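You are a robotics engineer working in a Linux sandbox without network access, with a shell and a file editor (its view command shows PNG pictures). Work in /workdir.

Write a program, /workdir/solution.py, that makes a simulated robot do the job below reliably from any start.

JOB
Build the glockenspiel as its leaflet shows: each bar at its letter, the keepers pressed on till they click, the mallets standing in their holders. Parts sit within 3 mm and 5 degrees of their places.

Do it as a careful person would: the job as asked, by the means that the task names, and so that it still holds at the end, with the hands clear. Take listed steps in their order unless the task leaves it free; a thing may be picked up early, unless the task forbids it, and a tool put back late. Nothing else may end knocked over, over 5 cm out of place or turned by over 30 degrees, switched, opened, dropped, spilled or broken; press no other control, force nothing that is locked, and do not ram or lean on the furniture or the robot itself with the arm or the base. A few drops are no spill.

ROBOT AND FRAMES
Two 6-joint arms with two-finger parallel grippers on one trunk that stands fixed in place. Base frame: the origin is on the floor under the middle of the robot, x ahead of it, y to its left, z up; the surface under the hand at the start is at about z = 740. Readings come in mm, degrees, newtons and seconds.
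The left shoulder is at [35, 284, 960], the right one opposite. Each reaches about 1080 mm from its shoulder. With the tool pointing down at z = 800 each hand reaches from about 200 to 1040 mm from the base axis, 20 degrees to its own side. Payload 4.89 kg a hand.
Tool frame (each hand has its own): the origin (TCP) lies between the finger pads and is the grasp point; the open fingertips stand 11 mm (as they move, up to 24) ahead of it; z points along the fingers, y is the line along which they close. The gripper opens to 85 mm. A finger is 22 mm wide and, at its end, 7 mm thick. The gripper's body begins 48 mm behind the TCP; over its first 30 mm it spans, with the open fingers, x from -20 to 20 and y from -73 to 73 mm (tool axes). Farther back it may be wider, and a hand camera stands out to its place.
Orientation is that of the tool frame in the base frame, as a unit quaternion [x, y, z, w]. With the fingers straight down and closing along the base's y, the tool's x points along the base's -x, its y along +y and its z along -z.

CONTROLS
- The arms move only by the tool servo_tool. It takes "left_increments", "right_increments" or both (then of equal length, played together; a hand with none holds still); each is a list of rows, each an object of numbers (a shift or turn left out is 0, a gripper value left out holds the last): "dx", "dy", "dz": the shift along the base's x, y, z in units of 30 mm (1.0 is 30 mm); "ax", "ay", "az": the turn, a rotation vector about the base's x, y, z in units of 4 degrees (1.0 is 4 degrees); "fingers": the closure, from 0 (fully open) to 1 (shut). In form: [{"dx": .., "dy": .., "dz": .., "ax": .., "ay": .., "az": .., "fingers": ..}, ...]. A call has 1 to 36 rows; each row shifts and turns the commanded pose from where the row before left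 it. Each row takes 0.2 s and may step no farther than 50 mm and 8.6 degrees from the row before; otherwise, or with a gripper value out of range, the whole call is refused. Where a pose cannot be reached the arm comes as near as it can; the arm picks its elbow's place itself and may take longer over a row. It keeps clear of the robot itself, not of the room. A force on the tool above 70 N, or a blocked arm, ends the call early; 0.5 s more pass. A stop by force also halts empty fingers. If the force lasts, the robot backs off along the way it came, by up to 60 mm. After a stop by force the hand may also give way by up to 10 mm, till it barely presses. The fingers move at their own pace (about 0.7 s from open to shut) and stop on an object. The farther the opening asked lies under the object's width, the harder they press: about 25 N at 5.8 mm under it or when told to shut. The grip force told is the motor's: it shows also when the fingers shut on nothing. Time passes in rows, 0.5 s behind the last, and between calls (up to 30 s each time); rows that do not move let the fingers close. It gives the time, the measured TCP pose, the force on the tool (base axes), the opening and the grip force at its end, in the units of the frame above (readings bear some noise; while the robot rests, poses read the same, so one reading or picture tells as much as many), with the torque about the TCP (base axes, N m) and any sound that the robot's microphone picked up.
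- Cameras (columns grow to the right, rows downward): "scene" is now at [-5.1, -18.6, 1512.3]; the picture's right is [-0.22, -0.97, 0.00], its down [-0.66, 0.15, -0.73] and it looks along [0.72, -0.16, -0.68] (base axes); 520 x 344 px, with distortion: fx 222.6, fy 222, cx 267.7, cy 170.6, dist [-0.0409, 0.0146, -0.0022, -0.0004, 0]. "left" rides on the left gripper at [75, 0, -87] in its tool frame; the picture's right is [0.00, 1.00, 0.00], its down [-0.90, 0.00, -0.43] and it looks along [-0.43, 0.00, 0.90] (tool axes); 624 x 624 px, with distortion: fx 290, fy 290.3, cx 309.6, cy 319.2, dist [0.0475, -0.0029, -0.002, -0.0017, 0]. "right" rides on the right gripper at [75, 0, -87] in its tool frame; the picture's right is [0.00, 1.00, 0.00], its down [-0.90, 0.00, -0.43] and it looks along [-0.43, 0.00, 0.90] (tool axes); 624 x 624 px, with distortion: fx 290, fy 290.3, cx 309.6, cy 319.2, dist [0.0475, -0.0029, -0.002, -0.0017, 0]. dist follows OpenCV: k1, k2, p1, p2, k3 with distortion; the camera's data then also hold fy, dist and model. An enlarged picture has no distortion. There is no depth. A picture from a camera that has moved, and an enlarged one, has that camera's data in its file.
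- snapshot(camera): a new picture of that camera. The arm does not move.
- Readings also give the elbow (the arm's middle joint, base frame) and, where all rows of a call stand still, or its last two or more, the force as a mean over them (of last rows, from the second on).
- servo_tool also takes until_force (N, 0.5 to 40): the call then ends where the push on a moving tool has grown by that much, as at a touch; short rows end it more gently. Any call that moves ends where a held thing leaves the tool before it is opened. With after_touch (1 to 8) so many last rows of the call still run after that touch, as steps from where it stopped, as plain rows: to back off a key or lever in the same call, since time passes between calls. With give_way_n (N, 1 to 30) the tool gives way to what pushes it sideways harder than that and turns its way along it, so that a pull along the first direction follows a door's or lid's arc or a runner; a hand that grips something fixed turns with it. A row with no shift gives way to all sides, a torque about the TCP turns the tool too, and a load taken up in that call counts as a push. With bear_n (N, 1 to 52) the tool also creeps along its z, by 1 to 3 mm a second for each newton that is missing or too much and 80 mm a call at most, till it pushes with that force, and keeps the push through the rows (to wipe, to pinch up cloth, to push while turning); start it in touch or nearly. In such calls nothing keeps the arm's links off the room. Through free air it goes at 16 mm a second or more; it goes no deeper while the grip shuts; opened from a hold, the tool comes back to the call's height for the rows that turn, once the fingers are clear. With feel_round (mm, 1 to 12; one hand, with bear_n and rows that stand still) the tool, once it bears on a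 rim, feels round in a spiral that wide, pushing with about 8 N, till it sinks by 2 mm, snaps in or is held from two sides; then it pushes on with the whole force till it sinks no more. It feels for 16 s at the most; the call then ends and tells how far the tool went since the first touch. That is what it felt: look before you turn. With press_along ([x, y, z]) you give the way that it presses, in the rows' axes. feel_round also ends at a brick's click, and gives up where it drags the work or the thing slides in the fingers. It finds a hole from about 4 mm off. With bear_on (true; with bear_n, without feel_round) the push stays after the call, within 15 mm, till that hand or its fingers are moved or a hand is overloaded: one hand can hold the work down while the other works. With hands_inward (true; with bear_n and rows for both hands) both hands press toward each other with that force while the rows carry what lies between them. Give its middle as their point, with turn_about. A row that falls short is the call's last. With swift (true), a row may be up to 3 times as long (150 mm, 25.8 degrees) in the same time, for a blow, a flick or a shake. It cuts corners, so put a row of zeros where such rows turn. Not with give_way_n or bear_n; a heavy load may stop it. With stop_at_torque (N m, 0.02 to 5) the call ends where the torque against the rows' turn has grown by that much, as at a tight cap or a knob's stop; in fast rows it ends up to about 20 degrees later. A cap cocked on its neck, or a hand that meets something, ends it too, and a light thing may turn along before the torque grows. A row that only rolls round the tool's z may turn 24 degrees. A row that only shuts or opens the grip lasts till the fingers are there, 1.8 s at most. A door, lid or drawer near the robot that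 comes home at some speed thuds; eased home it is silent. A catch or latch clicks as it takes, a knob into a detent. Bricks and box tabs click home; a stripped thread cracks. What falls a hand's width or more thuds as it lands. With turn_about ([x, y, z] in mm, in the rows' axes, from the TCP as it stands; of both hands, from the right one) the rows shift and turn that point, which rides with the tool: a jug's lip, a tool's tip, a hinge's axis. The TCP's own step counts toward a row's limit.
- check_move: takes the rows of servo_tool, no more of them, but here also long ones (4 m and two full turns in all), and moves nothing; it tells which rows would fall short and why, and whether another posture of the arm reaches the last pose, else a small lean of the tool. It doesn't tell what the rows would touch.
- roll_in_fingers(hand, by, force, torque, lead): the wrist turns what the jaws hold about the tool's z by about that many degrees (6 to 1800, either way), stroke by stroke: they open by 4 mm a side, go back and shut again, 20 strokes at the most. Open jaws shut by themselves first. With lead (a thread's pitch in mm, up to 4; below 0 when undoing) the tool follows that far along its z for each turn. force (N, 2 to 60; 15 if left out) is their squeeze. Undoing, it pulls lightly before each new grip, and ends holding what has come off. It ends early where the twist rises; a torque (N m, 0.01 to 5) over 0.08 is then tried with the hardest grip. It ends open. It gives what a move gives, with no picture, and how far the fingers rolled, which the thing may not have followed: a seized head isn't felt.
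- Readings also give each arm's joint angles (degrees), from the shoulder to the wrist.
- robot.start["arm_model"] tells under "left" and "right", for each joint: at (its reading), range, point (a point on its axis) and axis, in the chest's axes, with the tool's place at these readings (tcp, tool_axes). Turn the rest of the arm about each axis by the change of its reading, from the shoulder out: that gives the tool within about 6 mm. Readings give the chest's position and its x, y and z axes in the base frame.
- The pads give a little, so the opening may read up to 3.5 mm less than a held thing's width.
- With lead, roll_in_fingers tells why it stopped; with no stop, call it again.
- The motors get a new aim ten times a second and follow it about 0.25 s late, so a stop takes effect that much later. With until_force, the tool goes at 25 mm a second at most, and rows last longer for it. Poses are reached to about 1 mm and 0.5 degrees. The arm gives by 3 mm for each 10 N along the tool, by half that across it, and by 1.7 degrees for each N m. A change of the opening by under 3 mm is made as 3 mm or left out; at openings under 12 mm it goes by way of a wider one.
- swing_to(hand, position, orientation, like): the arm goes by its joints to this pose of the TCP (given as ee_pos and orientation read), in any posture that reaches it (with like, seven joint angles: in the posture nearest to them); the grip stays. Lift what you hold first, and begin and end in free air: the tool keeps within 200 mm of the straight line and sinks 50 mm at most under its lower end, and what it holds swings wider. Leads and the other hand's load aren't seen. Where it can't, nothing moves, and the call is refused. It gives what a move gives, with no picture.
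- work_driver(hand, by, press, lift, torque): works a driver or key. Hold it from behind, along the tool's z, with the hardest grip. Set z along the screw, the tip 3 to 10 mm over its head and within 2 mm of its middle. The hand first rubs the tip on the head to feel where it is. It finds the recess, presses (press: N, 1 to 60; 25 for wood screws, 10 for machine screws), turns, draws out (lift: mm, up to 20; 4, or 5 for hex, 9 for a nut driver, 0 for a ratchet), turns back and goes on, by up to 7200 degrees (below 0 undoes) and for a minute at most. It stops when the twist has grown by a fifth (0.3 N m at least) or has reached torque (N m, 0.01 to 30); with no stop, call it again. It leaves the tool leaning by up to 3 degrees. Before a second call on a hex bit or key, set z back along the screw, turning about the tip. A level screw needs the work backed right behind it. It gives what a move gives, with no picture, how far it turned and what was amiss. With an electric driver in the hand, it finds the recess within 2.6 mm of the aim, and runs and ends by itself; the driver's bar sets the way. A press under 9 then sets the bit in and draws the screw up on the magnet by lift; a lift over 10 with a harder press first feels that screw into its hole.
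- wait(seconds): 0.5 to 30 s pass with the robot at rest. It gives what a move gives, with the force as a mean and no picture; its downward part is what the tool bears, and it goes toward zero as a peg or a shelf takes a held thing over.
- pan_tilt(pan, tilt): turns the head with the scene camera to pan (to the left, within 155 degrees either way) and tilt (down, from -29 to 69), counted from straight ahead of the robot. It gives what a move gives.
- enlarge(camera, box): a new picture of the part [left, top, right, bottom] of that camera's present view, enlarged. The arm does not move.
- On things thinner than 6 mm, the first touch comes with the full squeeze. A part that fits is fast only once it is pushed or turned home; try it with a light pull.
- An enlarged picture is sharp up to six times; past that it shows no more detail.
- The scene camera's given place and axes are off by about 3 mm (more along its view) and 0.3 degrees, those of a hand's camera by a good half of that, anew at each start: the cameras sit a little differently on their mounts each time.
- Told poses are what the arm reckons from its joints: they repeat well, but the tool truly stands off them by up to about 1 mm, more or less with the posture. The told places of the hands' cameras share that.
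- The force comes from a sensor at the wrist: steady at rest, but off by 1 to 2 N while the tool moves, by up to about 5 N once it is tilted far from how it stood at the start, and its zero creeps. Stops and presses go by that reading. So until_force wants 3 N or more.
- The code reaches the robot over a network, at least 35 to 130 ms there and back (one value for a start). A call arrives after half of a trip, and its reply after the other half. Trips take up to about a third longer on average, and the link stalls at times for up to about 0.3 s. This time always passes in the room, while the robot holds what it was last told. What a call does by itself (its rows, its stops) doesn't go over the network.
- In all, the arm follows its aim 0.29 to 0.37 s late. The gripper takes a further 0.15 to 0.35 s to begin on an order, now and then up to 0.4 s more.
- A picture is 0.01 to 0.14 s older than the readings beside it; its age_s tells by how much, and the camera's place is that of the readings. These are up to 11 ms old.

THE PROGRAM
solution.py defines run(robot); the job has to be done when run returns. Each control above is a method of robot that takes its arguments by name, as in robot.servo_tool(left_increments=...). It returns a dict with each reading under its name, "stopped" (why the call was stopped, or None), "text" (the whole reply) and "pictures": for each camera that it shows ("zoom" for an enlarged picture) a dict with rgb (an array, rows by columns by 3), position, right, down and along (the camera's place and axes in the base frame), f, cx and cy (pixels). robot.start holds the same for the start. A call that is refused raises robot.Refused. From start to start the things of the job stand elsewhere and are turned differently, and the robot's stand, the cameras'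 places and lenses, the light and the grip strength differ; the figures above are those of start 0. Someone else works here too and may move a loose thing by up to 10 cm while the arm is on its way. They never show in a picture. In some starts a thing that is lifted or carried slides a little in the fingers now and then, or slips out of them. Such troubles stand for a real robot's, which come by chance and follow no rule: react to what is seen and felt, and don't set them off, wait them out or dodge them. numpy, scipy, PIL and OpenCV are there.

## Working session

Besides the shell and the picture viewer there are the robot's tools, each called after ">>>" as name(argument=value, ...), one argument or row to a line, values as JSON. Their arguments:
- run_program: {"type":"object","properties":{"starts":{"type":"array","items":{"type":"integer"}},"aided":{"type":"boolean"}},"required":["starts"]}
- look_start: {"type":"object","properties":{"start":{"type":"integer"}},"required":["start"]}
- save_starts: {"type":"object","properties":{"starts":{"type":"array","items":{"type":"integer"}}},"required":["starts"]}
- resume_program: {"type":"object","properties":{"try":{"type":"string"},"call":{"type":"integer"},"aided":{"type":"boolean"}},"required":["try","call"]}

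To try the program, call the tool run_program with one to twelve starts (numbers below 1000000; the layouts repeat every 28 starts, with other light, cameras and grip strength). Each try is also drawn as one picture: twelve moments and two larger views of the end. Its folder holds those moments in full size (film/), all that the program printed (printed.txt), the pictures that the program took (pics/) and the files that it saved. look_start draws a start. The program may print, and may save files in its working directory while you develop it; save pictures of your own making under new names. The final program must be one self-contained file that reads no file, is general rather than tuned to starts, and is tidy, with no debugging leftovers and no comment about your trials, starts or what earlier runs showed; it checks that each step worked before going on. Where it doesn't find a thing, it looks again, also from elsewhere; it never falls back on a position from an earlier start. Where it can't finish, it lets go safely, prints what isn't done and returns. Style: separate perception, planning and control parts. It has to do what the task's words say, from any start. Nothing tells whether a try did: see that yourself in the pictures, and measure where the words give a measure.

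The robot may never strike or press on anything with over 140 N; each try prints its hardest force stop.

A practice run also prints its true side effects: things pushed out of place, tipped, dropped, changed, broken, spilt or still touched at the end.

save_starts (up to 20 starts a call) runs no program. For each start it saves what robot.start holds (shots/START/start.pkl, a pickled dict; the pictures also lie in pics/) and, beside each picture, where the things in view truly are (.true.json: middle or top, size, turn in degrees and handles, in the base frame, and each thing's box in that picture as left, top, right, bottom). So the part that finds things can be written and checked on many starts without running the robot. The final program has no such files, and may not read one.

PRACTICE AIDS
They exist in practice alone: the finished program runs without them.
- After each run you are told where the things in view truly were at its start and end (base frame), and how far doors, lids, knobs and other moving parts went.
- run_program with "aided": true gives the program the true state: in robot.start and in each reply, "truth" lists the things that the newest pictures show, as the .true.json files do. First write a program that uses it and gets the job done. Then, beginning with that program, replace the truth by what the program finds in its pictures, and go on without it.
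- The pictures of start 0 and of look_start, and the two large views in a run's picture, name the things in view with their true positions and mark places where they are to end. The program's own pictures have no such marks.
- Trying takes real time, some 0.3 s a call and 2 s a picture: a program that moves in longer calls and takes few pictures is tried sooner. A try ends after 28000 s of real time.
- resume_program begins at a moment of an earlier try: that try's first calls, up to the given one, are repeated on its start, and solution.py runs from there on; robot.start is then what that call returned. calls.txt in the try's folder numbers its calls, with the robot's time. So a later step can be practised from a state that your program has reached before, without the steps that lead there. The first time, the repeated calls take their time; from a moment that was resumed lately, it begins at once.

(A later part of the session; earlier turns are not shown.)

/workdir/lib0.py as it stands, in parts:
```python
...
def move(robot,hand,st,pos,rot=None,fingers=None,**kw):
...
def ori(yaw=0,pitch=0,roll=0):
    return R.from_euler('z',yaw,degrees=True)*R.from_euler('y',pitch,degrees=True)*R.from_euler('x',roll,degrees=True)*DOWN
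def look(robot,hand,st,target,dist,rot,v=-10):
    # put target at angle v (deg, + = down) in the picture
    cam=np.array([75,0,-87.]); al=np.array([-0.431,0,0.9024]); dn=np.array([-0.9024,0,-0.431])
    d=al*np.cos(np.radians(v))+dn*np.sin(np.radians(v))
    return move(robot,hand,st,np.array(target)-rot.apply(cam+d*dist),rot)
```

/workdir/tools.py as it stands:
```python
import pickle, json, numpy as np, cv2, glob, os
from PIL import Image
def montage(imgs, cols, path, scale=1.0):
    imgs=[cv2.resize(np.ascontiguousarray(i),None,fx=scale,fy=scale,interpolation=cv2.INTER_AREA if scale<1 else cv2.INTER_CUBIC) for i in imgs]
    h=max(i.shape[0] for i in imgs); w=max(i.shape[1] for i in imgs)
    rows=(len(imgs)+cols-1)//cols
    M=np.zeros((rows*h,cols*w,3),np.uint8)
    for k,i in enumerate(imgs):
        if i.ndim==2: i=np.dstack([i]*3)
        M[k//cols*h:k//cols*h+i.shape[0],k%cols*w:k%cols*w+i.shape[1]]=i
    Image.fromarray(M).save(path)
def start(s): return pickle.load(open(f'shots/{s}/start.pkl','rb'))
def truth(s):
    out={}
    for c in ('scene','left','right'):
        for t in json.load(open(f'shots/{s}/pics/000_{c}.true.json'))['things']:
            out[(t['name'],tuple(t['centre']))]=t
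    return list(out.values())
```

View /workdir/v/a.png

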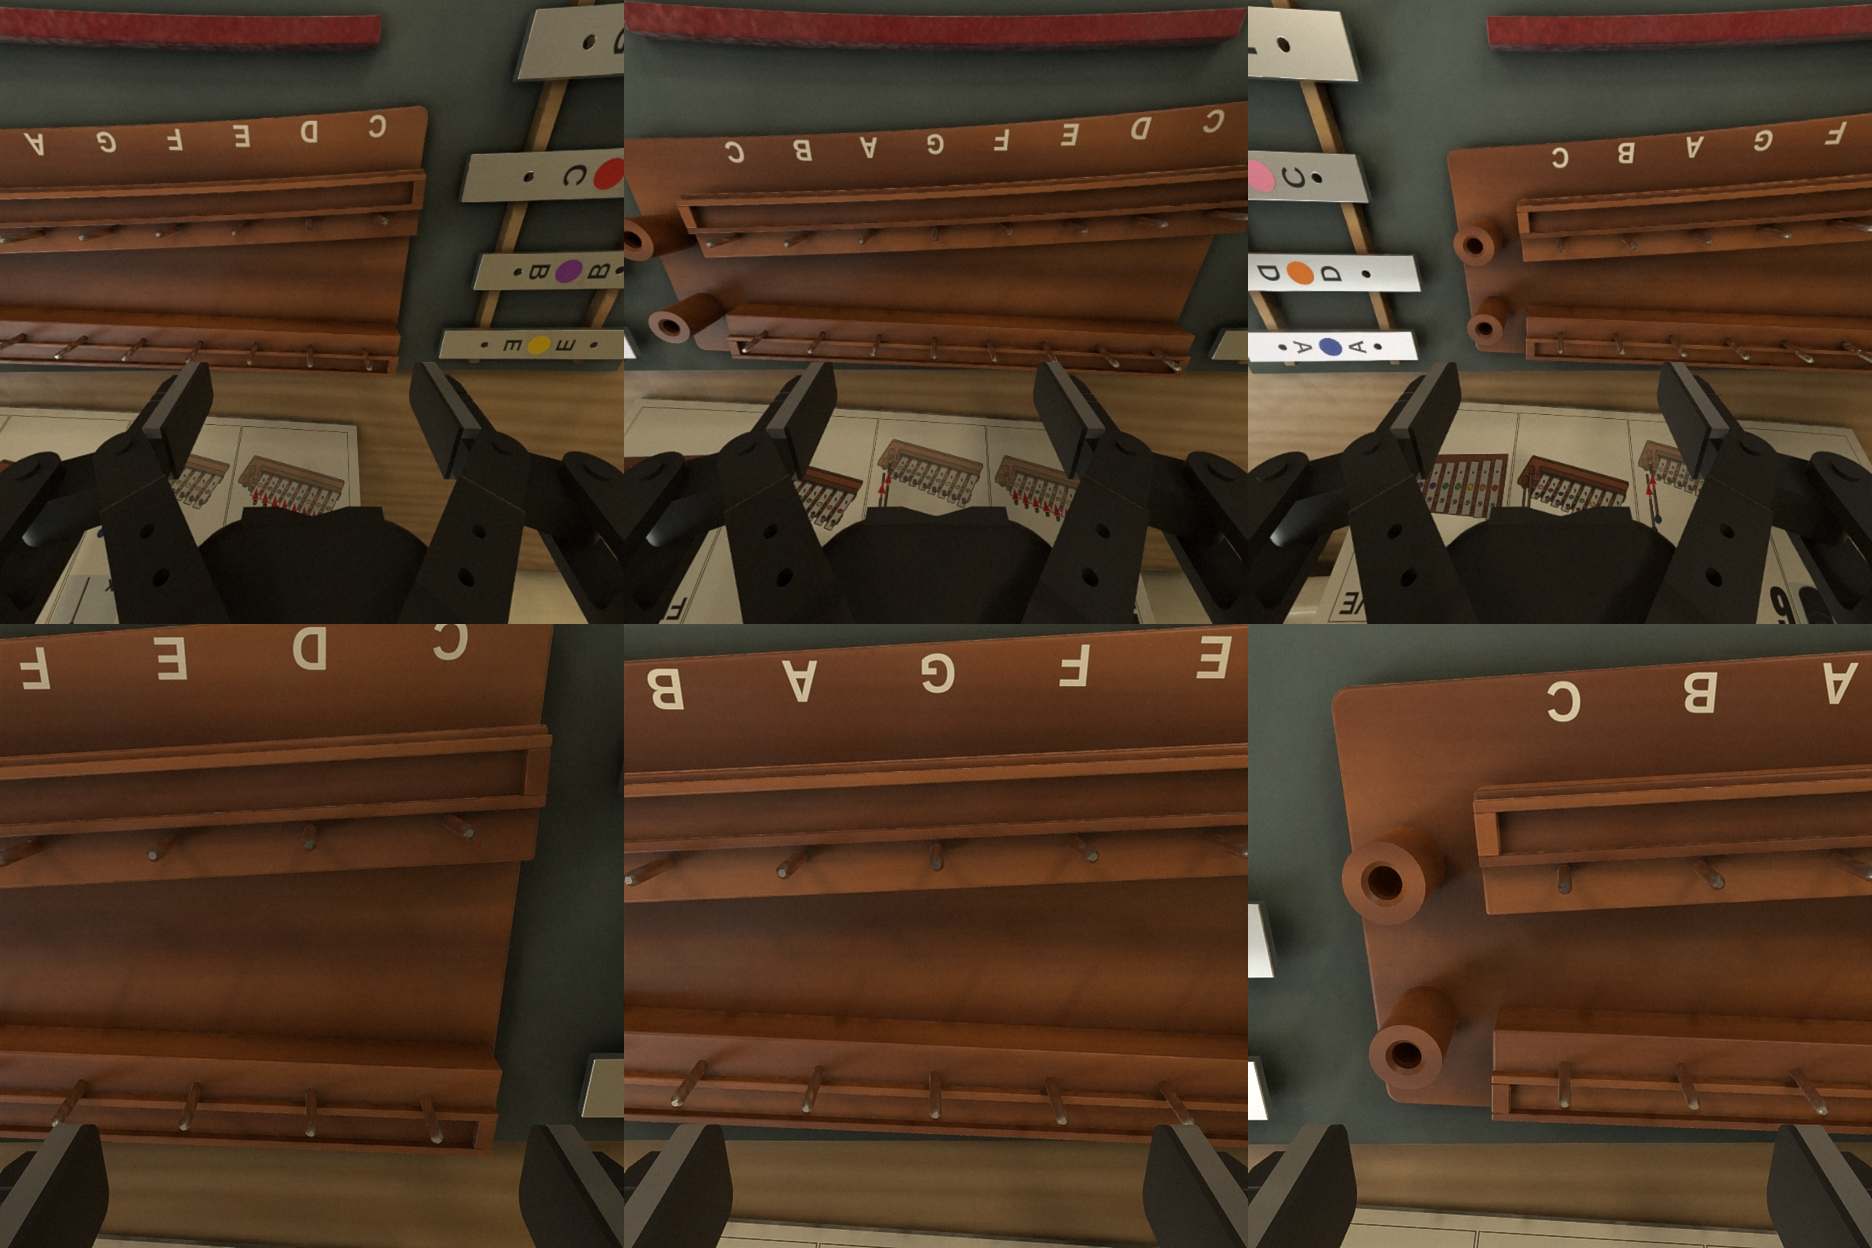

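View /workdir/v/b.png

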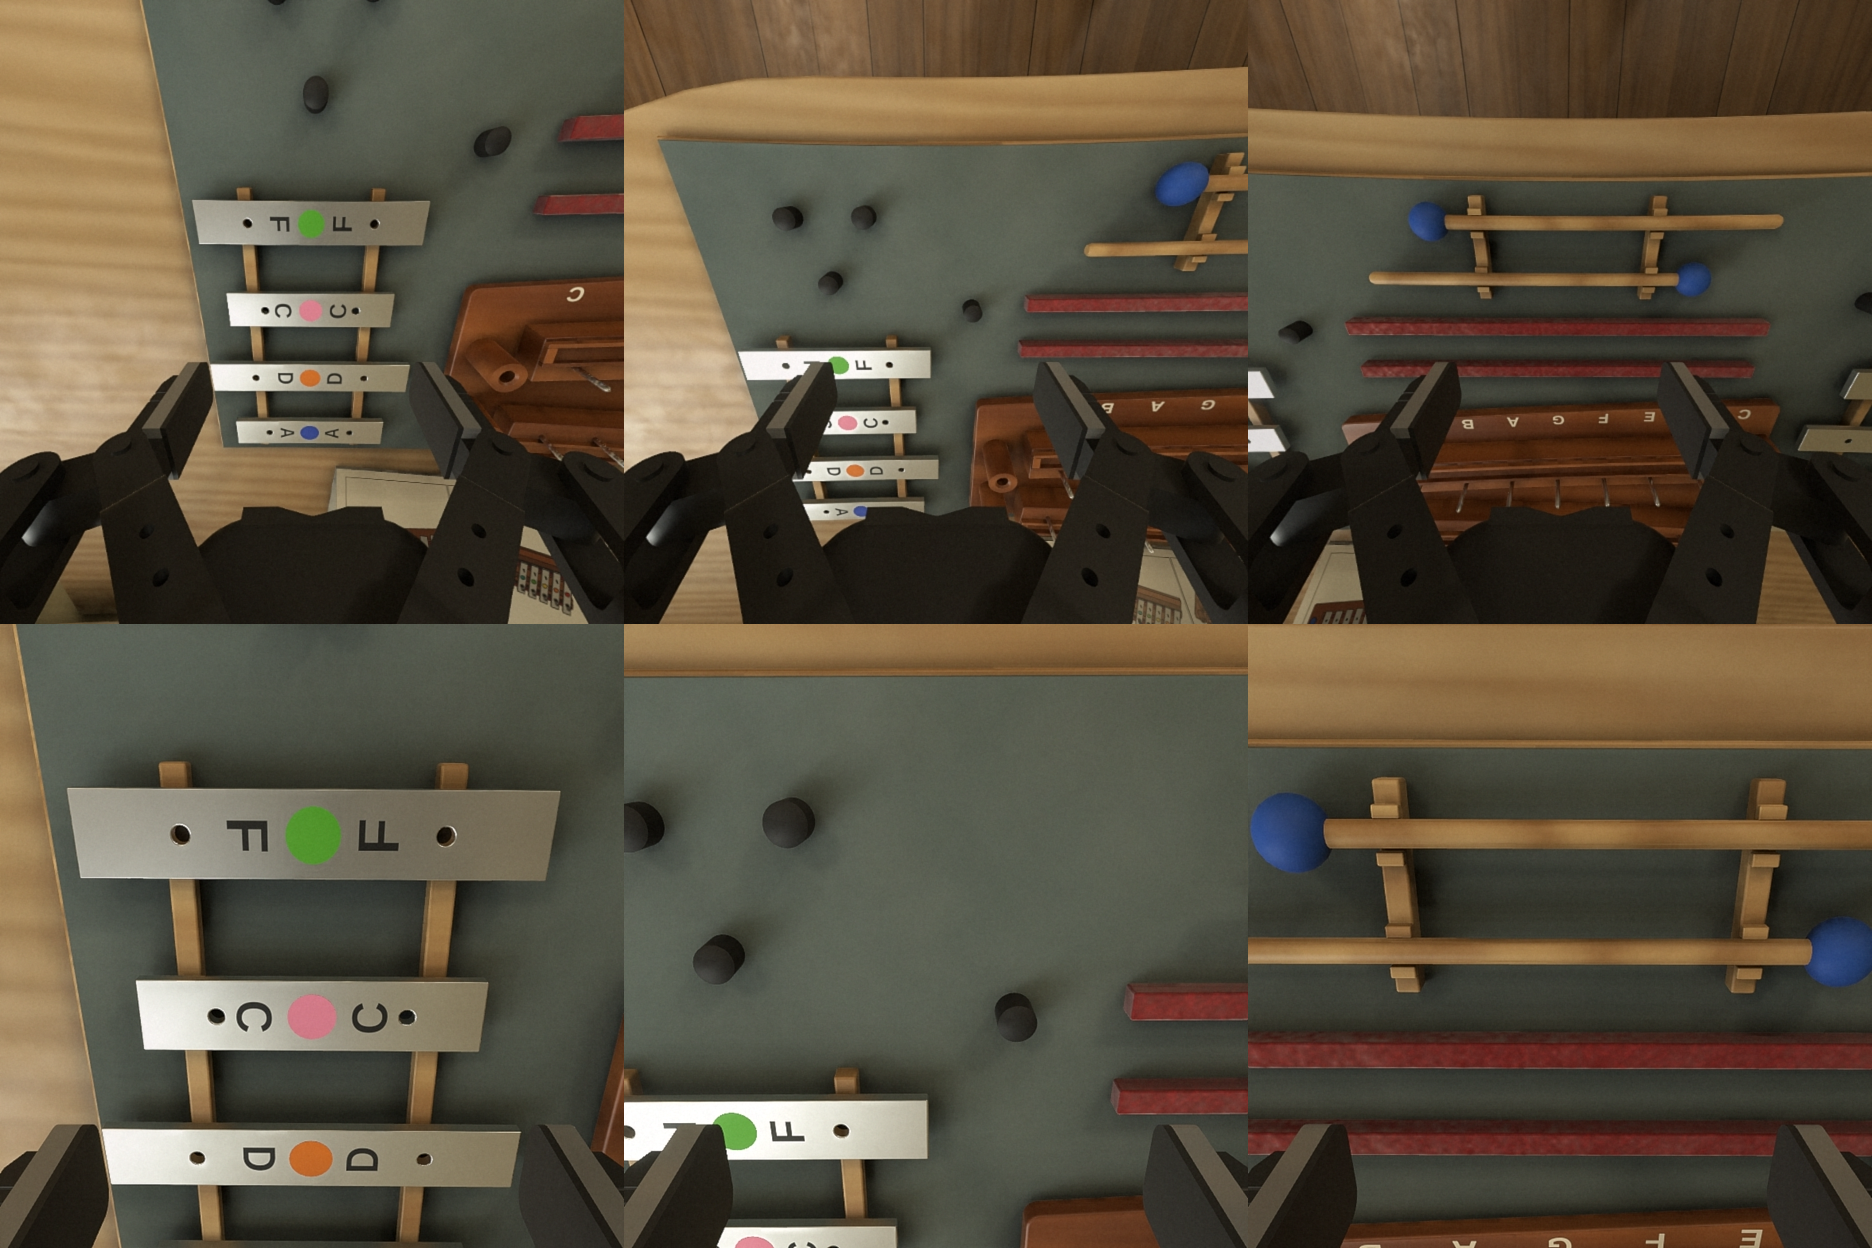

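View /workdir/v/c.png

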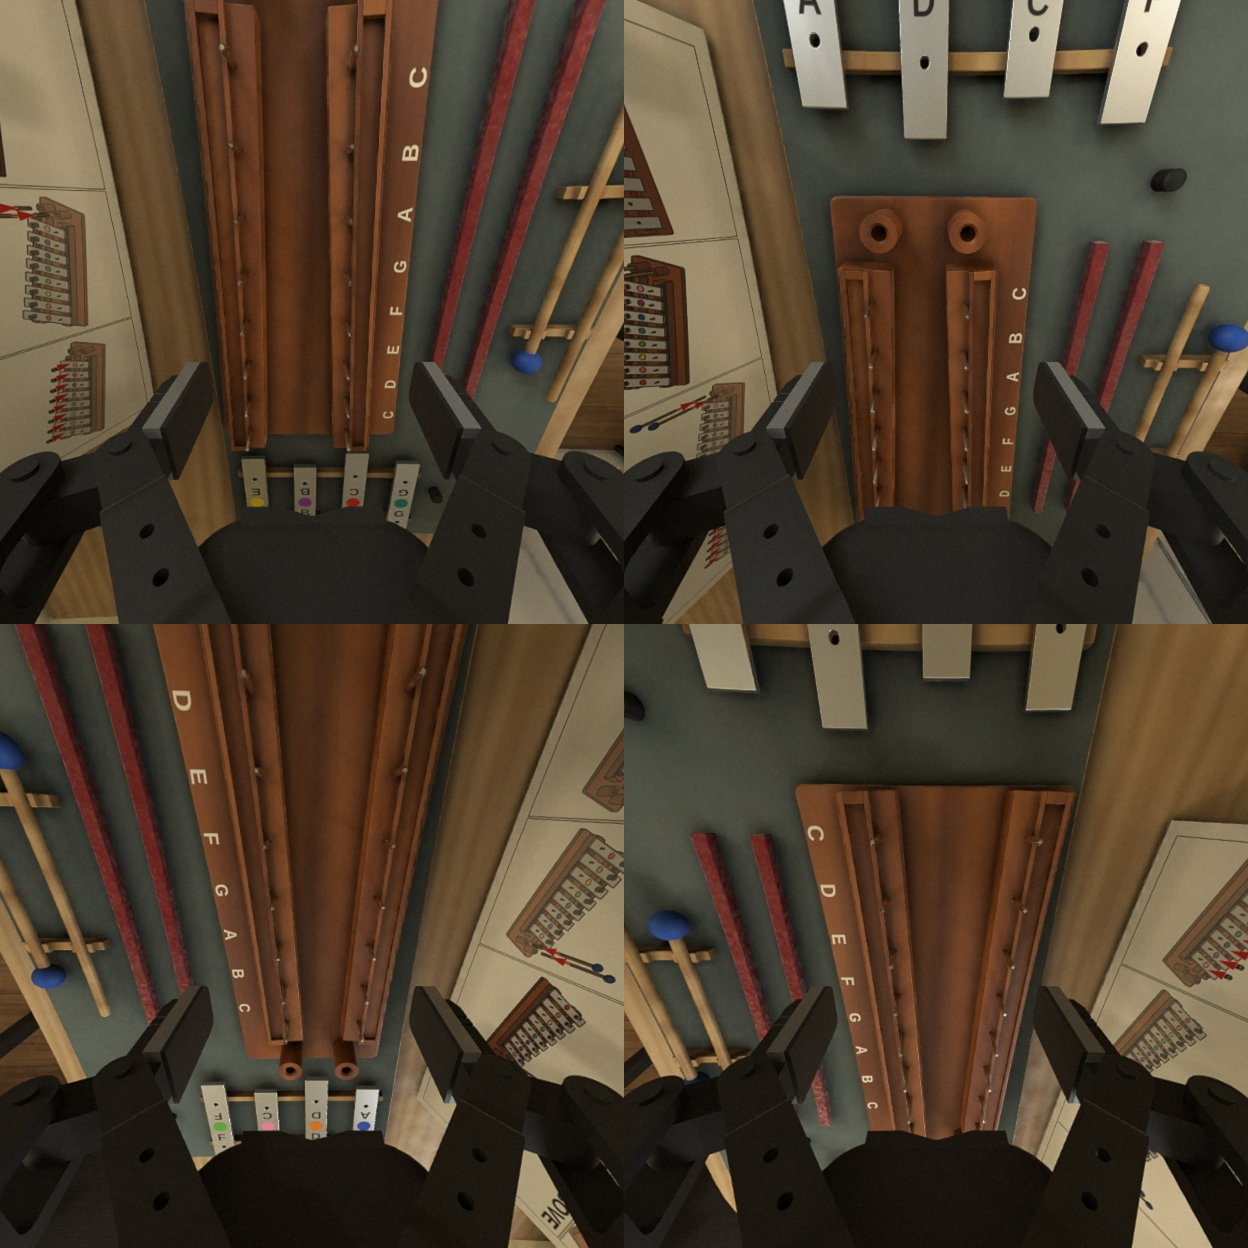

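```bash
cd /workdir && cat >> tools.py <<'EOF'
def loadpic(run,n):
    f=glob.glob(f'{run}/pics/{n:03d}_*.png')[0] if isinstance(n,int) else f'{run}/pics/{n}.png'
    d=json.load(open(f[:-4]+'.json')); d['rgb']=np.array(Image.open(f))[:,:,:3]
    return d
def proj(p,X):
    X=np.asarray(X,float); d=X-np.array(p['position'])
    z=d@np.array(p['along']); x=d@np.array(p['right'])/z; y=d@np.array(p['down'])/z
    if 'dist' in p:
        k1,k2,p1,p2,k3=p['dist']; r2=x*x+y*y; g=1+k1*r2+k2*r2*r2+k3*r2**3
        x,y=x*g+2*p1*x*y+p2*(r2+2*x*x), y*g+p1*(r2+2*y*y)+2*p2*x*y
    return np.stack([p['f']*x+p['cx'],p.get('fy',p['f'])*y+p['cy']],-1)
def ortho(p,x0,x1,y0,y1,z,s=4):
    xs=np.arange(x1,x0,-1/s); ys=np.arange(y1,y0,-1/s)
    X=np.stack(np.broadcast_arrays(xs[:,None],ys[None,:],z),-1)
    uv=proj(p,X).astype(np.float32)
    return cv2.remap(p['rgb'],uv[...,0],uv[...,1],cv2.INTER_CUBIC)
EOF
python3 - <<'EOF'
from tools import *
d=start(0)
for h in ('left','right'):
    m=d['arm_model'][h]; P=np.array(m['point']); A=np.array(m['axis'])
    print(h,[np.round(np.linalg.norm(np.cross(P[j]-P[i],A[1])),1) for i,j in ((1,3),(3,4),(4,5),(5,6))], [(np.round((P[j]-P[0])@A[1],1)) for j in range(7)], np.array(m['tcp'])-P[6])
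EOF
cat lib0.py > solution.py; cat >> solution.py <<'EOF'
def run(robot):
    st=robot.start
    log=[]
    def zoom(box):
        r=robot.enlarge(camera='right',box=box); log.append(r)
    def snap():
        r=robot.snapshot(camera='right'); log.append(r); return r
    st=move(robot,'right',st,[800,-264,950],ori(0,0))
    r=snap()
    for t in r['truth']: print(t)
    for pitch,dist in ((0,150),(-35,200),(15,150)):
      for y in (-150,-226,-302,-400):
        st=look(robot,'right',st,[870,y,775],dist if pitch else 170,ori(0,pitch),v=-15)
        r=snap()
        zoom([190,110,430,350])
    for t in r['truth']: print(t)
    st=move(robot,'right',st,[800,-264,950],ori(0,0))
    for yaw in (90,-90):
      for y in (-150,-226,-302,-400):
        st=look(robot,'right',st,[881,y,775],180,ori(yaw,0),v=-10)
        r=snap()
        zoom([160,100,460,400])
      st=move(robot,'right',st,[800,-264,950],ori(0,0))
    for t in r['truth']: print(t)
    # small steps
    for k in range(4):
        st=robot.servo_tool(right_increments=[{}]); print('still',st['right_ee_pos'],st['right_orientation'])
    for d in (0.3,0.3,0.3,0.3,-0.5,-0.5,1,1,-1,-1,3,-3,10,-10):
        st=robot.servo_tool(right_increments=[{'dy':d/30}]); print(d,st['right_ee_pos'],st['right_orientation'],st['t'])
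    for f in (0.3,0.5,0.6,0.7,0.8,0.9,1.0):
        st=robot.servo_tool(right_increments=[{'fingers':f}]); print(f,st['right_ee_pos'],st['right_finger_gap'],st['right_gripper_force'],st['t'])
        snap()
    pickle.dump(log,open('log.pkl','wb'))
EOF
```

```text
left [np.float64(425.0), np.float64(392.1), np.float64(0.1), np.float64(141.4)] [np.float64(0.0), np.float64(-138.0), np.float64(-138.0), np.float64(-7.0), np.float64(-7.0), np.float64(-134.0), np.float64(-134.1)] [-2.000e-01 -1.000e-01 -1.421e+02]
right [np.float64(425.0), np.float64(392.0), np.float64(0.0), np.float64(141.4)] [np.float64(0.0), np.float64(138.0), np.float64(138.0), np.float64(7.0), np.float64(7.0), np.float64(134.0), np.float64(134.0)] [   0.    0. -142.]
```

>>> run_program(
  starts=[0],
  aided=true,
)

```text
start 0: the program ran to its end; ended at 80 s after 97 calls; force stops 0; side effects: none; picture: runs/005_start0/film.png
truly, at the start (base frame, mm): felt strip middle [763.0, -264.0, 753.0], turned -90.0 degrees; mallet middle [652.0, -243.0, 761.0], turned 0.0 degrees; felt strip middle [726.0, -264.0, 753.0], turned -90.0 degrees; mallet middle [687.0, -275.0, 761.0], turned 180.0 degrees; low c note bar middle [829.0, 23.0, 758.0], turned 0.0 degrees; d note bar middle [886.0, -551.0, 758.0], turned 0.0 degrees; e note bar middle [943.0, 23.0, 758.0], turned 0.0 degrees; f note bar middle [772.0, -551.0, 758.0], turned 0.0 degrees; g note bar middle [772.0, 23.0, 758.0], turned 0.0 degrees; a note bar middle [943.0, -551.0, 758.0], turned 0.0 degrees; b note bar middle [886.0, 23.0, 758.0], turned 0.0 degrees; high c note bar middle [829.0, -551.0, 758.0], turned 0.0 degrees; rubber keeper middle [708.0, -49.0, 755.0], turned -90.0 degrees; rubber keeper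 middle [731.0, -452.0, 755.0], turned 2.0 degrees; rubber keeper middle [668.0, -6.0, 755.0], turned -90.0 degrees; rubber keeper middle [668.0, -522.0, 755.0], turned -90.0 degrees
truly, at the end (base frame, mm): felt strip middle [763.0, -264.0, 753.0], turned -90.0 degrees; mallet middle [652.0, -243.0, 761.0], turned 0.0 degrees; felt strip middle [726.0, -264.0, 753.0], turned -90.0 degrees; mallet middle [687.0, -275.0, 761.0], turned 180.0 degrees; low c note bar middle [829.0, 23.0, 758.0], turned 0.0 degrees; d note bar middle [886.0, -551.0, 758.0], turned 0.0 degrees; e note bar middle [943.0, 23.0, 758.0], turned 0.0 degrees; f note bar middle [772.0, -551.0, 758.0], turned 0.0 degrees; g note bar middle [772.0, 23.0, 758.0], turned 0.0 degrees; a note bar middle [943.0, -551.0, 758.0], turned 0.0 degrees; b note bar middle [886.0, 23.0, 758.0], turned 0.0 degrees; high c note bar middle [829.0, -551.0, 758.0], turned 0.0 degrees; rubber keeper middle [708.0, -49.0, 755.0], turned -90.0 degrees; rubber keeper middle [731.0, -452.0, 755.0], turned 2.0 degrees; rubber keeper middle [668.0, -6.0, 755.0], turned -90.0 degrees; rubber keeper middle [730.0, 17.0, 755.0], turned 18.0 degrees
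 5.0], 'yaw': 0.0, 'tilt': 0, 'foot_top_z': [756.0, 761.0]}
{'name': 'g note bar', 'centre': [772.0, 23.0, 758.0], 'size': [25.0, 131.0, 5.0], 'yaw': 0.0, 'tilt': 0, 'foot_top_z': [756.0, 761.0]}
{'name': 'a note bar', 'centre': [943.0, -551.0, 758.0], 'size': [25.0, 123.0, 5.0], 'yaw': 0.0, 'tilt': 0, 'foot_top_z': [756.0, 761.0]}
{'name': 'b note bar', 'centre': [886.0, 23.0, 758.0], 'size': [25.0, 116.0, 5.0], 'yaw': 0.0, 'tilt': 0, 'foot_top_z': [756.0, 761.0]}
{'name': 'high c note bar', 'centre': [829.0, -551.0, 758.0], 'size': [25.0, 113.0, 5.0], 'yaw': 0.0, 'tilt': 0, 'foot_top_z': [756.0, 761.0]}
{'name': 'rubber keeper', 'centre': [708.0, -49.0, 755.0], 'size': [13.0, 13.0, 14.0], 'yaw': -90.0, 'tilt': 0, 'foot_top_z': [748.0, 762.0]}
{'name': 'rubber keeper', 'centre': [731.0, -452.0, 755.0], 'size': [13.0, 13.0, 14.0], 'yaw': 2.0, 'tilt': 0, 'foot_top_z': [748.0, 762.0]}
{'name': 'rubber keeper', 'centre': [668.0, -6.0, 755.0], 'size': [13.0, 13.0, 14.0], 'yaw': -90.0, 'tilt': 0, 'foot_top_z': [748.0, 762.0]}
{'name': 'rubber keeper', 'centre': [668.0, -522.0, 755.0], 'size': [13.0, 13.0, 14.0], 'yaw': -90.0, 'tilt': 0, 'foot_top_z': [748.0, 762.0]}
still [800.2, -263.3, 949.8] [0.001, 1.0, -0.003, 0.0]
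still [800.2, -263.3, 949.8] [0.001, 1.0, -0.003, 0.0]
still [800.2, -263.3, 949.8] [0.001, 1.0, -0.003, 0.0]
still [800.2, -263.3, 949.8] [0.001, 1.0, -0.003, 0.0]
0.3 [800.2, -263.3, 949.8] [0.001, 1.0, -0.003, 0.0] 57.6
0.3 [800.2, -263.3, 949.8] [0.001, 1.0, -0.003, 0.0] 58.6
0.3 [800.3, -262.3, 949.9] [0.001, 1.0, -0.003, 0.0] 59.5
0.3 [800.3, -262.4, 949.9] [0.001, 1.0, -0.003, 0.0] 60.5
-0.5 [800.3, -262.4, 949.9] [0.001, 1.0, -0.003, 0.0] 61.4
-0.5 [800.2, -263.4, 949.7] [0.001, 1.0, -0.003, 0.001] 62.3
1 [800.2, -262.4, 949.9] [0.001, 1.0, -0.003, 0.0] 63.3
1 [800.4, -261.2, 949.9] [0.001, 1.0, -0.003, 0.0] 64.2
-1 [800.2, -262.4, 949.9] [0.001, 1.0, -0.003, 0.001] 65.2
-1 [800.2, -263.2, 949.9] [0.001, 1.0, -0.003, 0.001] 66.1
3 [800.8, -260.4, 949.8] [0.001, 1.0, -0.003, 0.0] 67.0
-3 [800.1, -263.4, 949.9] [0.001, 1.0, -0.003, 0.001] 68.0
10 [800.0, -253.2, 949.9] [0.001, 1.0, -0.003, 0.0] 68.9
-10 [800.0, -262.8, 949.9] [0.001, 1.0, -0.003, 0.001] 69.8
0.3 [800.0, -262.8, 949.9] 59.2 0.1 71.2
0.5 [800.0, -262.8, 950.0] 42.0 0.0 72.6
0.6 [800.0, -262.8, 949.9] 34.1 0.1 74.1
0.7 [800.0, -262.8, 949.9] 25.3 0.1 75.3
0.8 [800.0, -262.8, 949.9] 17.2 0.1 76.8
0.9 [800.0, -262.8, 949.9] 8.4 0.1 78.0
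1.0 [800.0, -262.8, 949.9] 0.0 18.3 79.4
```

```bash
cd /workdir && grep -E "frame|board|leaflet" runs/005_start0/printed.txt | cut -c1-400; grep "^right" runs/005_start0/printed.txt; ls runs/005_start0 ; python3 -c "
from tools import *
log=pickle.load(open('runs/005_start0/log.pkl','rb'))
print(len(log), log[2].keys(), log[2]['pictures']['zoom'].keys())
print({k:v for k,v in log[2]['pictures']['zoom'].items() if k!='rgb'})
print({k:v for k,v in log[1]['pictures']['right'].items() if k!='rgb'})
Z=[l['pictures']['zoom'] for l in log if 'zoom' in l['pictures']]
montage([z['rgb'] for z in Z[4:8]],2,'v/a.png',1)
F=[l['pictures']['right'] for l in log[-7:]]
montage([z['rgb'][250:560,160:470] for z in F],4,'v/b.png',1.3)
"
```

```text
right [ 800 -264  950] [800.0, -263.3, 949.7] None []
right [ 913.9 -150.   855.1] [914.2, -150.0, 855.1] None []
right [ 913.9 -226.   855.1] [914.0, -226.4, 855.0] None []
right [ 913.9 -302.   855.1] [914.3, -302.2, 855.2] None []
right [ 913.9 -400.   855.1] [913.4, -399.6, 855.3] None []
right [ 838.6 -150.   886.9] [838.7, -150.0, 887.0] None []
right [ 838.6 -226.   886.9] [838.8, -226.0, 887.1] None []
right [ 838.6 -302.   886.9] [839.0, -301.7, 886.5] None []
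right [ 838.6 -400.   886.9] [838.3, -400.6, 887.1] None []
right [ 931.6 -150.   821.1] [915.9, -188.3, 830.3] None ['right hand out of reach, approached as far as the arm can: row 6 (row 6: joint 3 at its end (1 is at the shoulder); short by 4.0 mm and 1.0 degrees)']
right [ 931.6 -226.   821.1] [915.6, -191.7, 830.3] None ['right hand out of reach, approached as far as the arm can: row 1 (row 1: joint 3 at its end (1 is at the shoulder); short by 18.0 mm and 4.0 degrees)']
right [ 931.6 -302.   821.1] [916.0, -206.0, 828.8] None ['right hand out of reach, approached as far as the arm can: row 1 (row 1: joint 3 at its end (1 is at the shoulder); short by 23.0 mm and 2.0 degrees)']
right [ 931.6 -400.   821.1] [921.4, -293.5, 826.4] None ['right hand out of reach, approached as far as the arm can: row 3 (row 3: joint 3 at its end (1 is at the shoulder); short by 29.0 mm and 1.0 degrees)']
right [ 800 -264  950] [799.5, -263.8, 948.9] None []
right [ 881.  -123.2  861.4] [881.1, -123.1, 861.4] None []
right [ 881.  -199.2  861.4] [880.8, -199.5, 861.5] None []
right [ 881.  -275.2  861.4] [881.0, -275.1, 861.8] None []
right [ 881.  -373.2  861.4] [881.0, -373.4, 861.2] None []
right [ 800 -264  950] [799.8, -264.1, 949.7] None []
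right [ 881.  -176.8  861.4] [881.4, -176.4, 861.0] None []
right [ 881.  -252.8  861.4] [880.4, -253.1, 861.6] None []
right [ 881.  -328.8  861.4] [881.8, -328.7, 861.6] None []
right [ 881.  -426.8  861.4] [880.1, -426.6, 861.3] None []
right [ 800 -264  950] [800.1, -263.2, 949.7] None []
calls.txt
film
film.png
log.pkl
pics
printed.txt
solution.py
48 dict_keys(['stopped', 'text', '2.62 times; it has an f, cx and cy of its own', 'truth', 'pictures']) dict_keys(['position', 'right', 'down', 'along', 'f', 'cx', 'cy', 'age_s', 'rgb'])
{'position': array([ 840.1, -150.9,  943.2]), 'right': array([6.0e-04, 1.0e+00, 1.3e-03]), 'down': array([ 0.9023, -0.0012,  0.4312]), 'along': array([ 0.4312,  0.001 , -0.9023]), 'f': 760.0, 'cx': 310.1, 'cy': 538.2, 'age_s': 0.13}
{'position': array([ 840.1, -150.9,  943.1]), 'right': array([5.0e-04, 1.0e+00, 1.2e-03]), 'down': array([ 0.9024, -0.0011,  0.431 ]), 'along': array([ 4.310e-01,  9.000e-04, -9.024e-01]), 'f': 290.0, 'cx': 309.6, 'cy': 319.2, 'fy': 290.3, 'dist': array([ 0.0475, -0.0029, -0.002 , -0.0017,  0.    ]), 'model': 'radial', 'age_s': 0.119}
```

View /workdir/v/a.png

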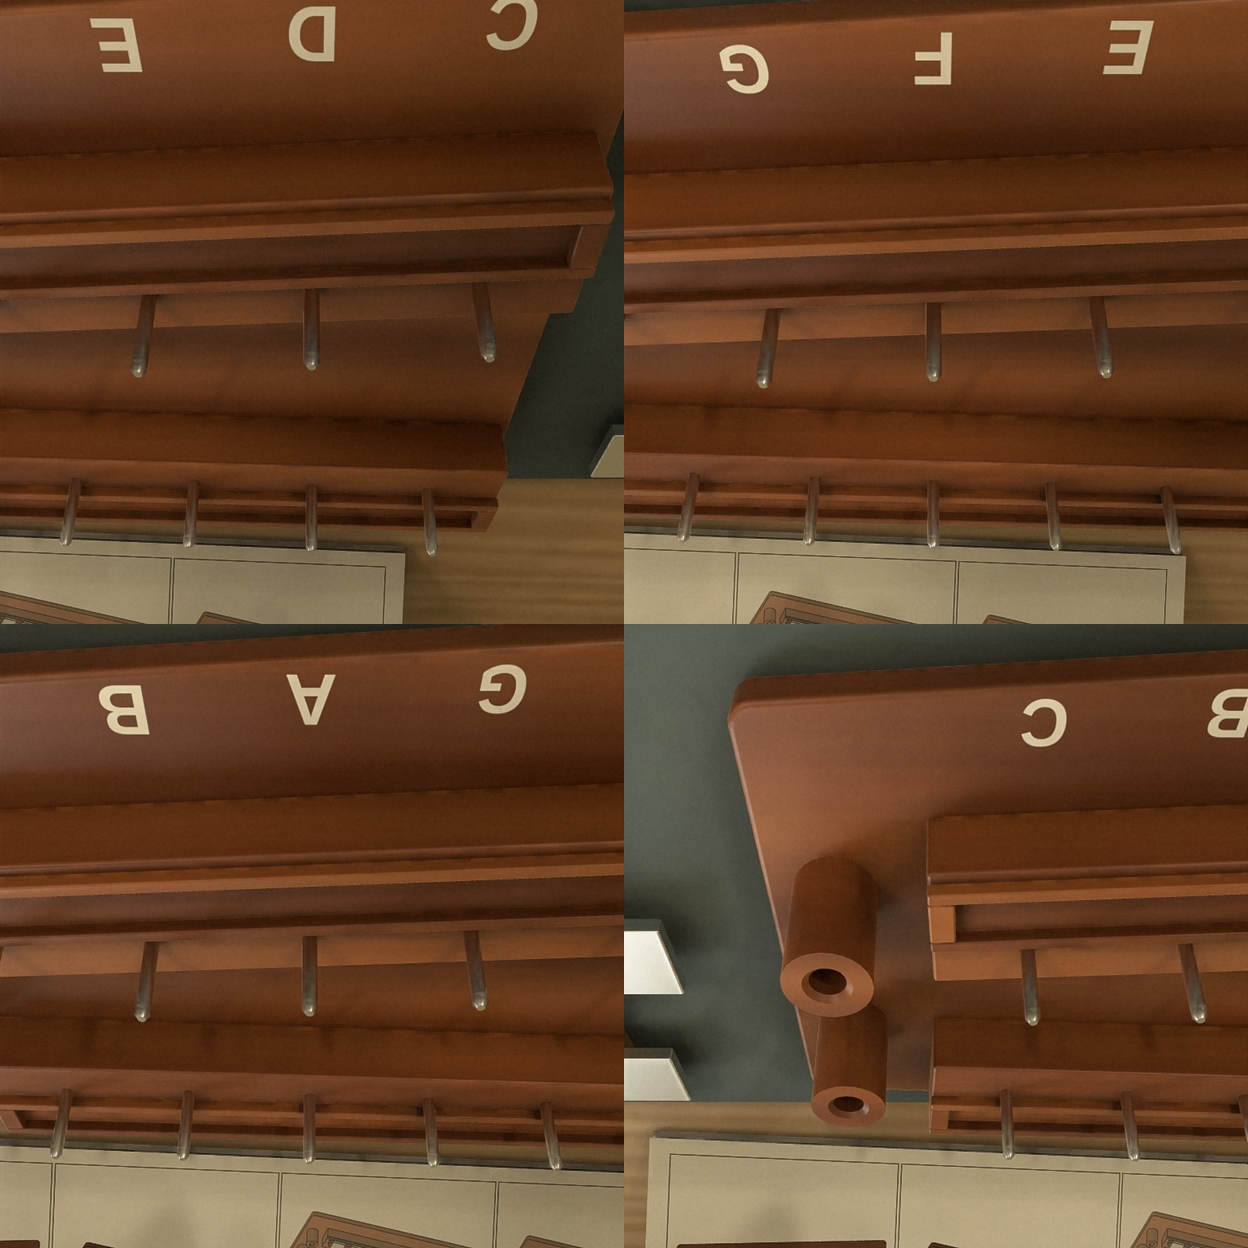

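View /workdir/v/b.png

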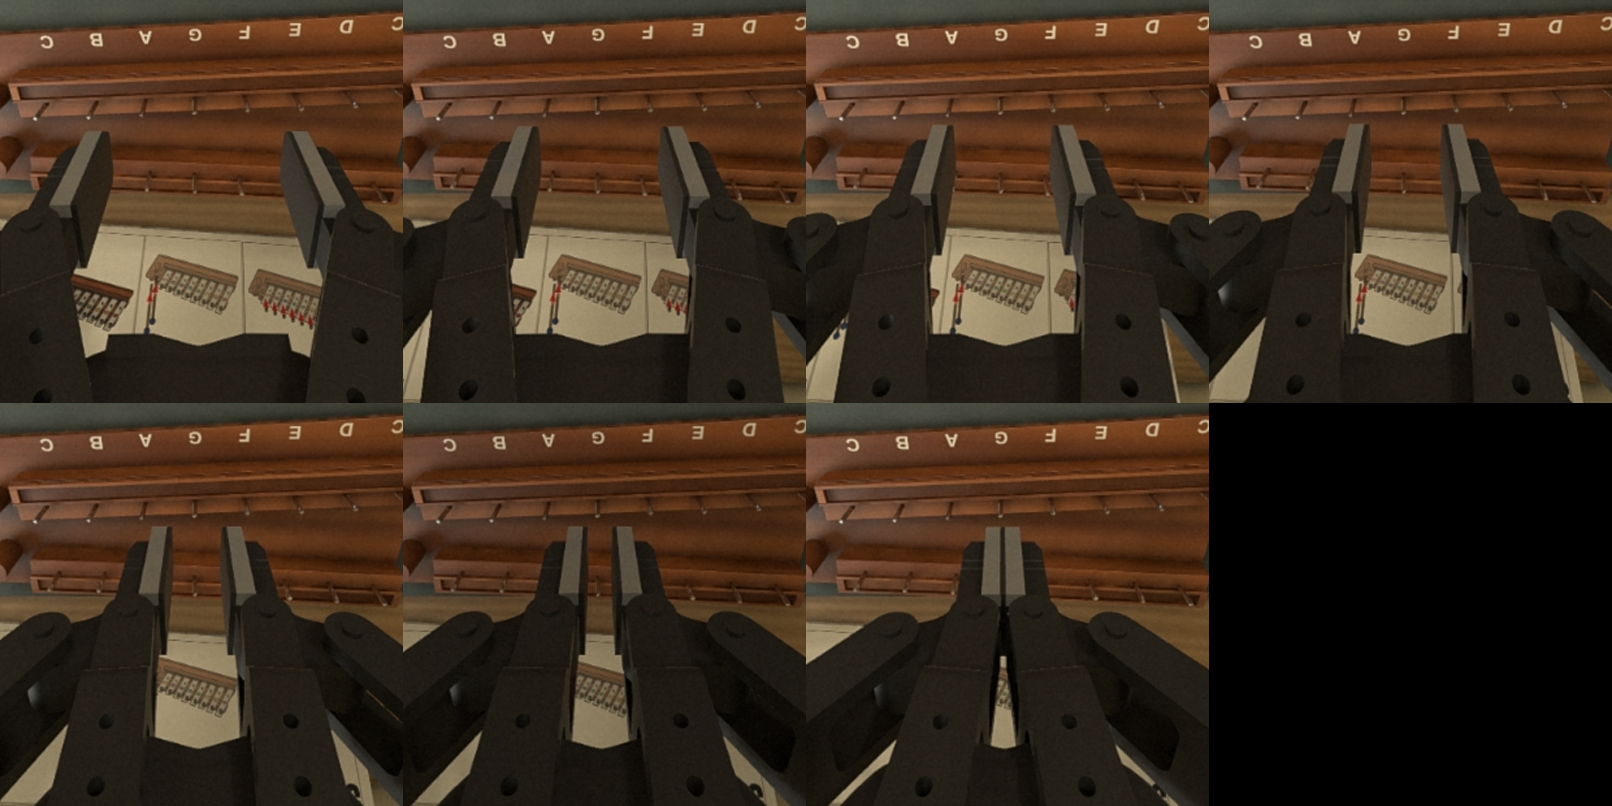

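```bash
cd /workdir && cat > ba1.py <<'EOF'
from tools import *
from scipy.optimize import least_squares
from scipy.spatial.transform import Rotation as R
log=pickle.load(open('runs/005_start0/log.pkl','rb'))
P=[list(l['pictures'].values())[0] for l in log[:41]]
def letters(p,z=758):
    s=6; x0,x1,y0,y1=795,845,-420,-110
    o=ortho(p,x0,x1,y0,y1,z,s).astype(np.float32)
    valid=ortho(dict(p,rgb=np.full(p['rgb'].shape,255,np.uint8)),x0,x1,y0,y1,z,s)[...,0]>250
    g=o[...,1]
    bg=cv2.medianBlur(g.astype(np.uint8),101).astype(np.float32)
    m=(g-bg>45).astype(np.uint8)
    n,lab,st,c=cv2.connectedComponentsWithStats(m)
    out={}
    for i in range(1,n):
        x,y,w,h,a=st[i]
        if not(8.5<h/s<12.5 and 6.5<w/s<12): continue
        if y<8 or x<8 or not valid[y-8:y+h+8,x-8:x+w+8].all(): continue
        mm=cv2.dilate((lab==i).astype(np.uint8),np.ones((11,11)))>0
        wt=np.clip(g-bg-8,0,None)*mm
        yy,xx=np.nonzero(mm); W=wt[yy,xx]
        X=x1-(yy@W/W.sum())/s; Y=y1-(xx@W/W.sum())/s
        k=int(round((-131-Y)/37.5))
        if 0<=k<8: out[k]=proj(p,[X,Y,z])
    return out
obs=[letters(p) for p in P]
print([len(o) for o in obs])
def corr(p,c):
    A=np.array([p['right'],p['down'],p['along']]).T
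    U,_,V=np.linalg.svd(A); A=U@V
    A2=A@R.from_rotvec(np.radians(c[3:6])).as_matrix()
    return dict(p,position=np.array(p['position'])+A@c[:3],right=A2[:,0],down=A2[:,1],along=A2[:,2])
def res(x):
    c=x[:6]; L=x[6:].reshape(8,3); r=[]
    for p,o in zip(P,obs):
        q=corr(p,c)
        for k,uv in o.items():
            r+=list((proj(q,L[k])-uv)/p['f']*np.linalg.norm(L[k]-q['position']))
    return np.array(r)
x0=np.r_[np.zeros(6),np.array([[815,-131-37.5*k,758] for k in range(8)]).ravel()]
s=least_squares(res,x0,loss='soft_l1',f_scale=0.3)
np.set_printoptions(precision=2,suppress=True,linewidth=200)
print(s.x[:6]); print(s.x[6:].reshape(8,3)); print(np.std(s.fun),np.median(abs(s.fun)))
i=0
for p,o in zip(P,obs):
    n=len(o); r=s.fun[i:i+2*n].reshape(-1,2); i+=2*n
    if n: print(int(p['f']),p['position'],n,r.mean(0),r.std(0))
pickle.dump(([corr(p,s.x[:6]) for p in P],obs,s.x),open('v/ba1.pkl','wb'))
EOF
python3 ba1.py
```

```text
[7, 4, 0, 6, 0, 6, 2, 4, 1, 4, 1, 6, 3, 6, 3, 4, 1, 5, 2, 5, 2, 6, 2, 6, 3, 4, 3, 6, 5, 7, 5, 7, 3, 7, 3, 7, 4, 6, 5, 3, 2]
[-0.51 -0.05 -3.15 -0.07 -0.03 -0.07]
[[ 805.14 -150.79  761.12]
 [ 805.19 -150.94  761.08]
 [ 807.2  -188.59  760.86]
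 [ 810.18 -226.44  760.84]
 [ 811.2  -264.97  760.9 ]
 [ 813.03 -303.11  760.88]
 [ 815.53 -340.83  760.74]
 [ 817.6  -378.6   760.68]]
4.204964911062549 0.1324892433135771
290 [ 725.7 -264.4 1037.7] 7 [-0.05 -0.21] [0.12 0.07]
290 [ 840.1 -150.9  943.1] 4 [-0.08 -0.25] [0.1  0.09]
290 [ 839.7 -227.4  942.9] 6 [0.19 0.02] [0.07 0.08]
290 [ 839.8 -303.   942.9] 6 [-0.23  0.34] [0.09 0.08]
760 [ 839.8 -303.   942.8] 2 [-0.32  0.1 ] [0.   0.02]
290 [ 839.1 -401.3  943.1] 4 [0.11 0.06] [0.02 0.05]
760 [ 839.1 -401.4  943.1] 1 [ 0.02 -0.06] [0. 0.]
290 [ 727.8 -150.7  915.7] 4 [0.09 0.23] [0.06 0.08]
760 [ 727.8 -150.7  915.8] 1 [-0.12 -0.12] [0. 0.]
290 [ 728.2 -227.2  916.7] 6 [0.09 0.23] [0.12 0.09]
760 [ 728.2 -227.2  916.7] 3 [-0.04 -0.05] [0.01 0.04]
290 [ 728.3 -302.9  915.4] 6 [11.62 -1.17] [25.93  2.48]
760 [ 728.3 -302.9  915.4] 3 [-0.02 -0.21] [0.01 0.01]
290 [ 727.5 -401.5  915.7] 4 [-0.12 -0.1 ] [0.07 0.06]
760 [ 727.5 -401.5  915.6] 1 [-0.14 -0.19] [0. 0.]
290 [ 852.8 -188.9  927.9] 5 [0.13 0.44] [0.47 0.08]
760 [ 852.9 -188.9  928. ] 2 [-0.36 -0.24] [0.01 0.01]
290 [ 853.1 -192.5  927.4] 5 [0.21 0.18] [0.15 0.08]
760 [ 853.2 -192.5  927.4] 2 [ 0.03 -0.27] [0.   0.01]
290 [ 855.  -207.2  926.4] 6 [0.08 0.03] [0.07 0.04]
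760 [ 855.1 -207.1  926.5] 2 [-0.27 -0.37] [0.03 0.01]
290 [ 865.  -295.1  925.5] 6 [ 0.2  -0.01] [0.51 0.08]
760 [ 865.  -295.1  925.2] 3 [-0.22 -0.14] [0.12 0.06]
290 [ 882.3 -199.4  949.3] 4 [0.01 0.18] [0.02 0.04]
611 [ 882.4 -199.4  949.3] 3 [ 0.04 -0.04] [0.01 0.05]
290 [ 881.  -275.4  949.1] 6 [ 0.2  -0.01] [0.11 0.11]
611 [ 881.  -275.5  949.1] 5 [ 0.06 -0.06] [0.09 0.07]
290 [ 881.3 -351.1  949.8] 7 [ 0.   -0.04] [0.04 0.06]
611 [ 881.3 -351.   949.8] 5 [-0.18 -0.2 ] [0.04 0.07]
290 [ 881.9 -449.8  948.9] 7 [-0.34  4.41] [ 1.   10.99]
611 [ 881.9 -449.8  948.9] 3 [-0.09 -0.11] [0.02 0.05]
290 [ 881.7 -102.4  948.6] 7 [-0.05  0.12] [0.07 0.11]
611 [ 881.7 -102.4  948.6] 3 [-0.29 -0.05] [0.02 0.03]
290 [ 881.7 -178.5  949.4] 7 [0.02 0.77] [0.03 0.16]
611 [ 881.7 -178.3  949.3] 4 [-0.21  0.44] [0.03 0.03]
290 [ 881.9 -254.7  949.2] 6 [ 0.22 -0.18] [0.06 0.06]
611 [ 881.9 -254.7  949.2] 5 [-0.06 -0.37] [0.04 0.04]
290 [ 881.4 -352.6  948.9] 3 [-0.11 -0.2 ] [0.07 0.06]
611 [ 881.4 -352.6  948.8] 2 [-0.31 -0.31] [0.03 0.02]
```

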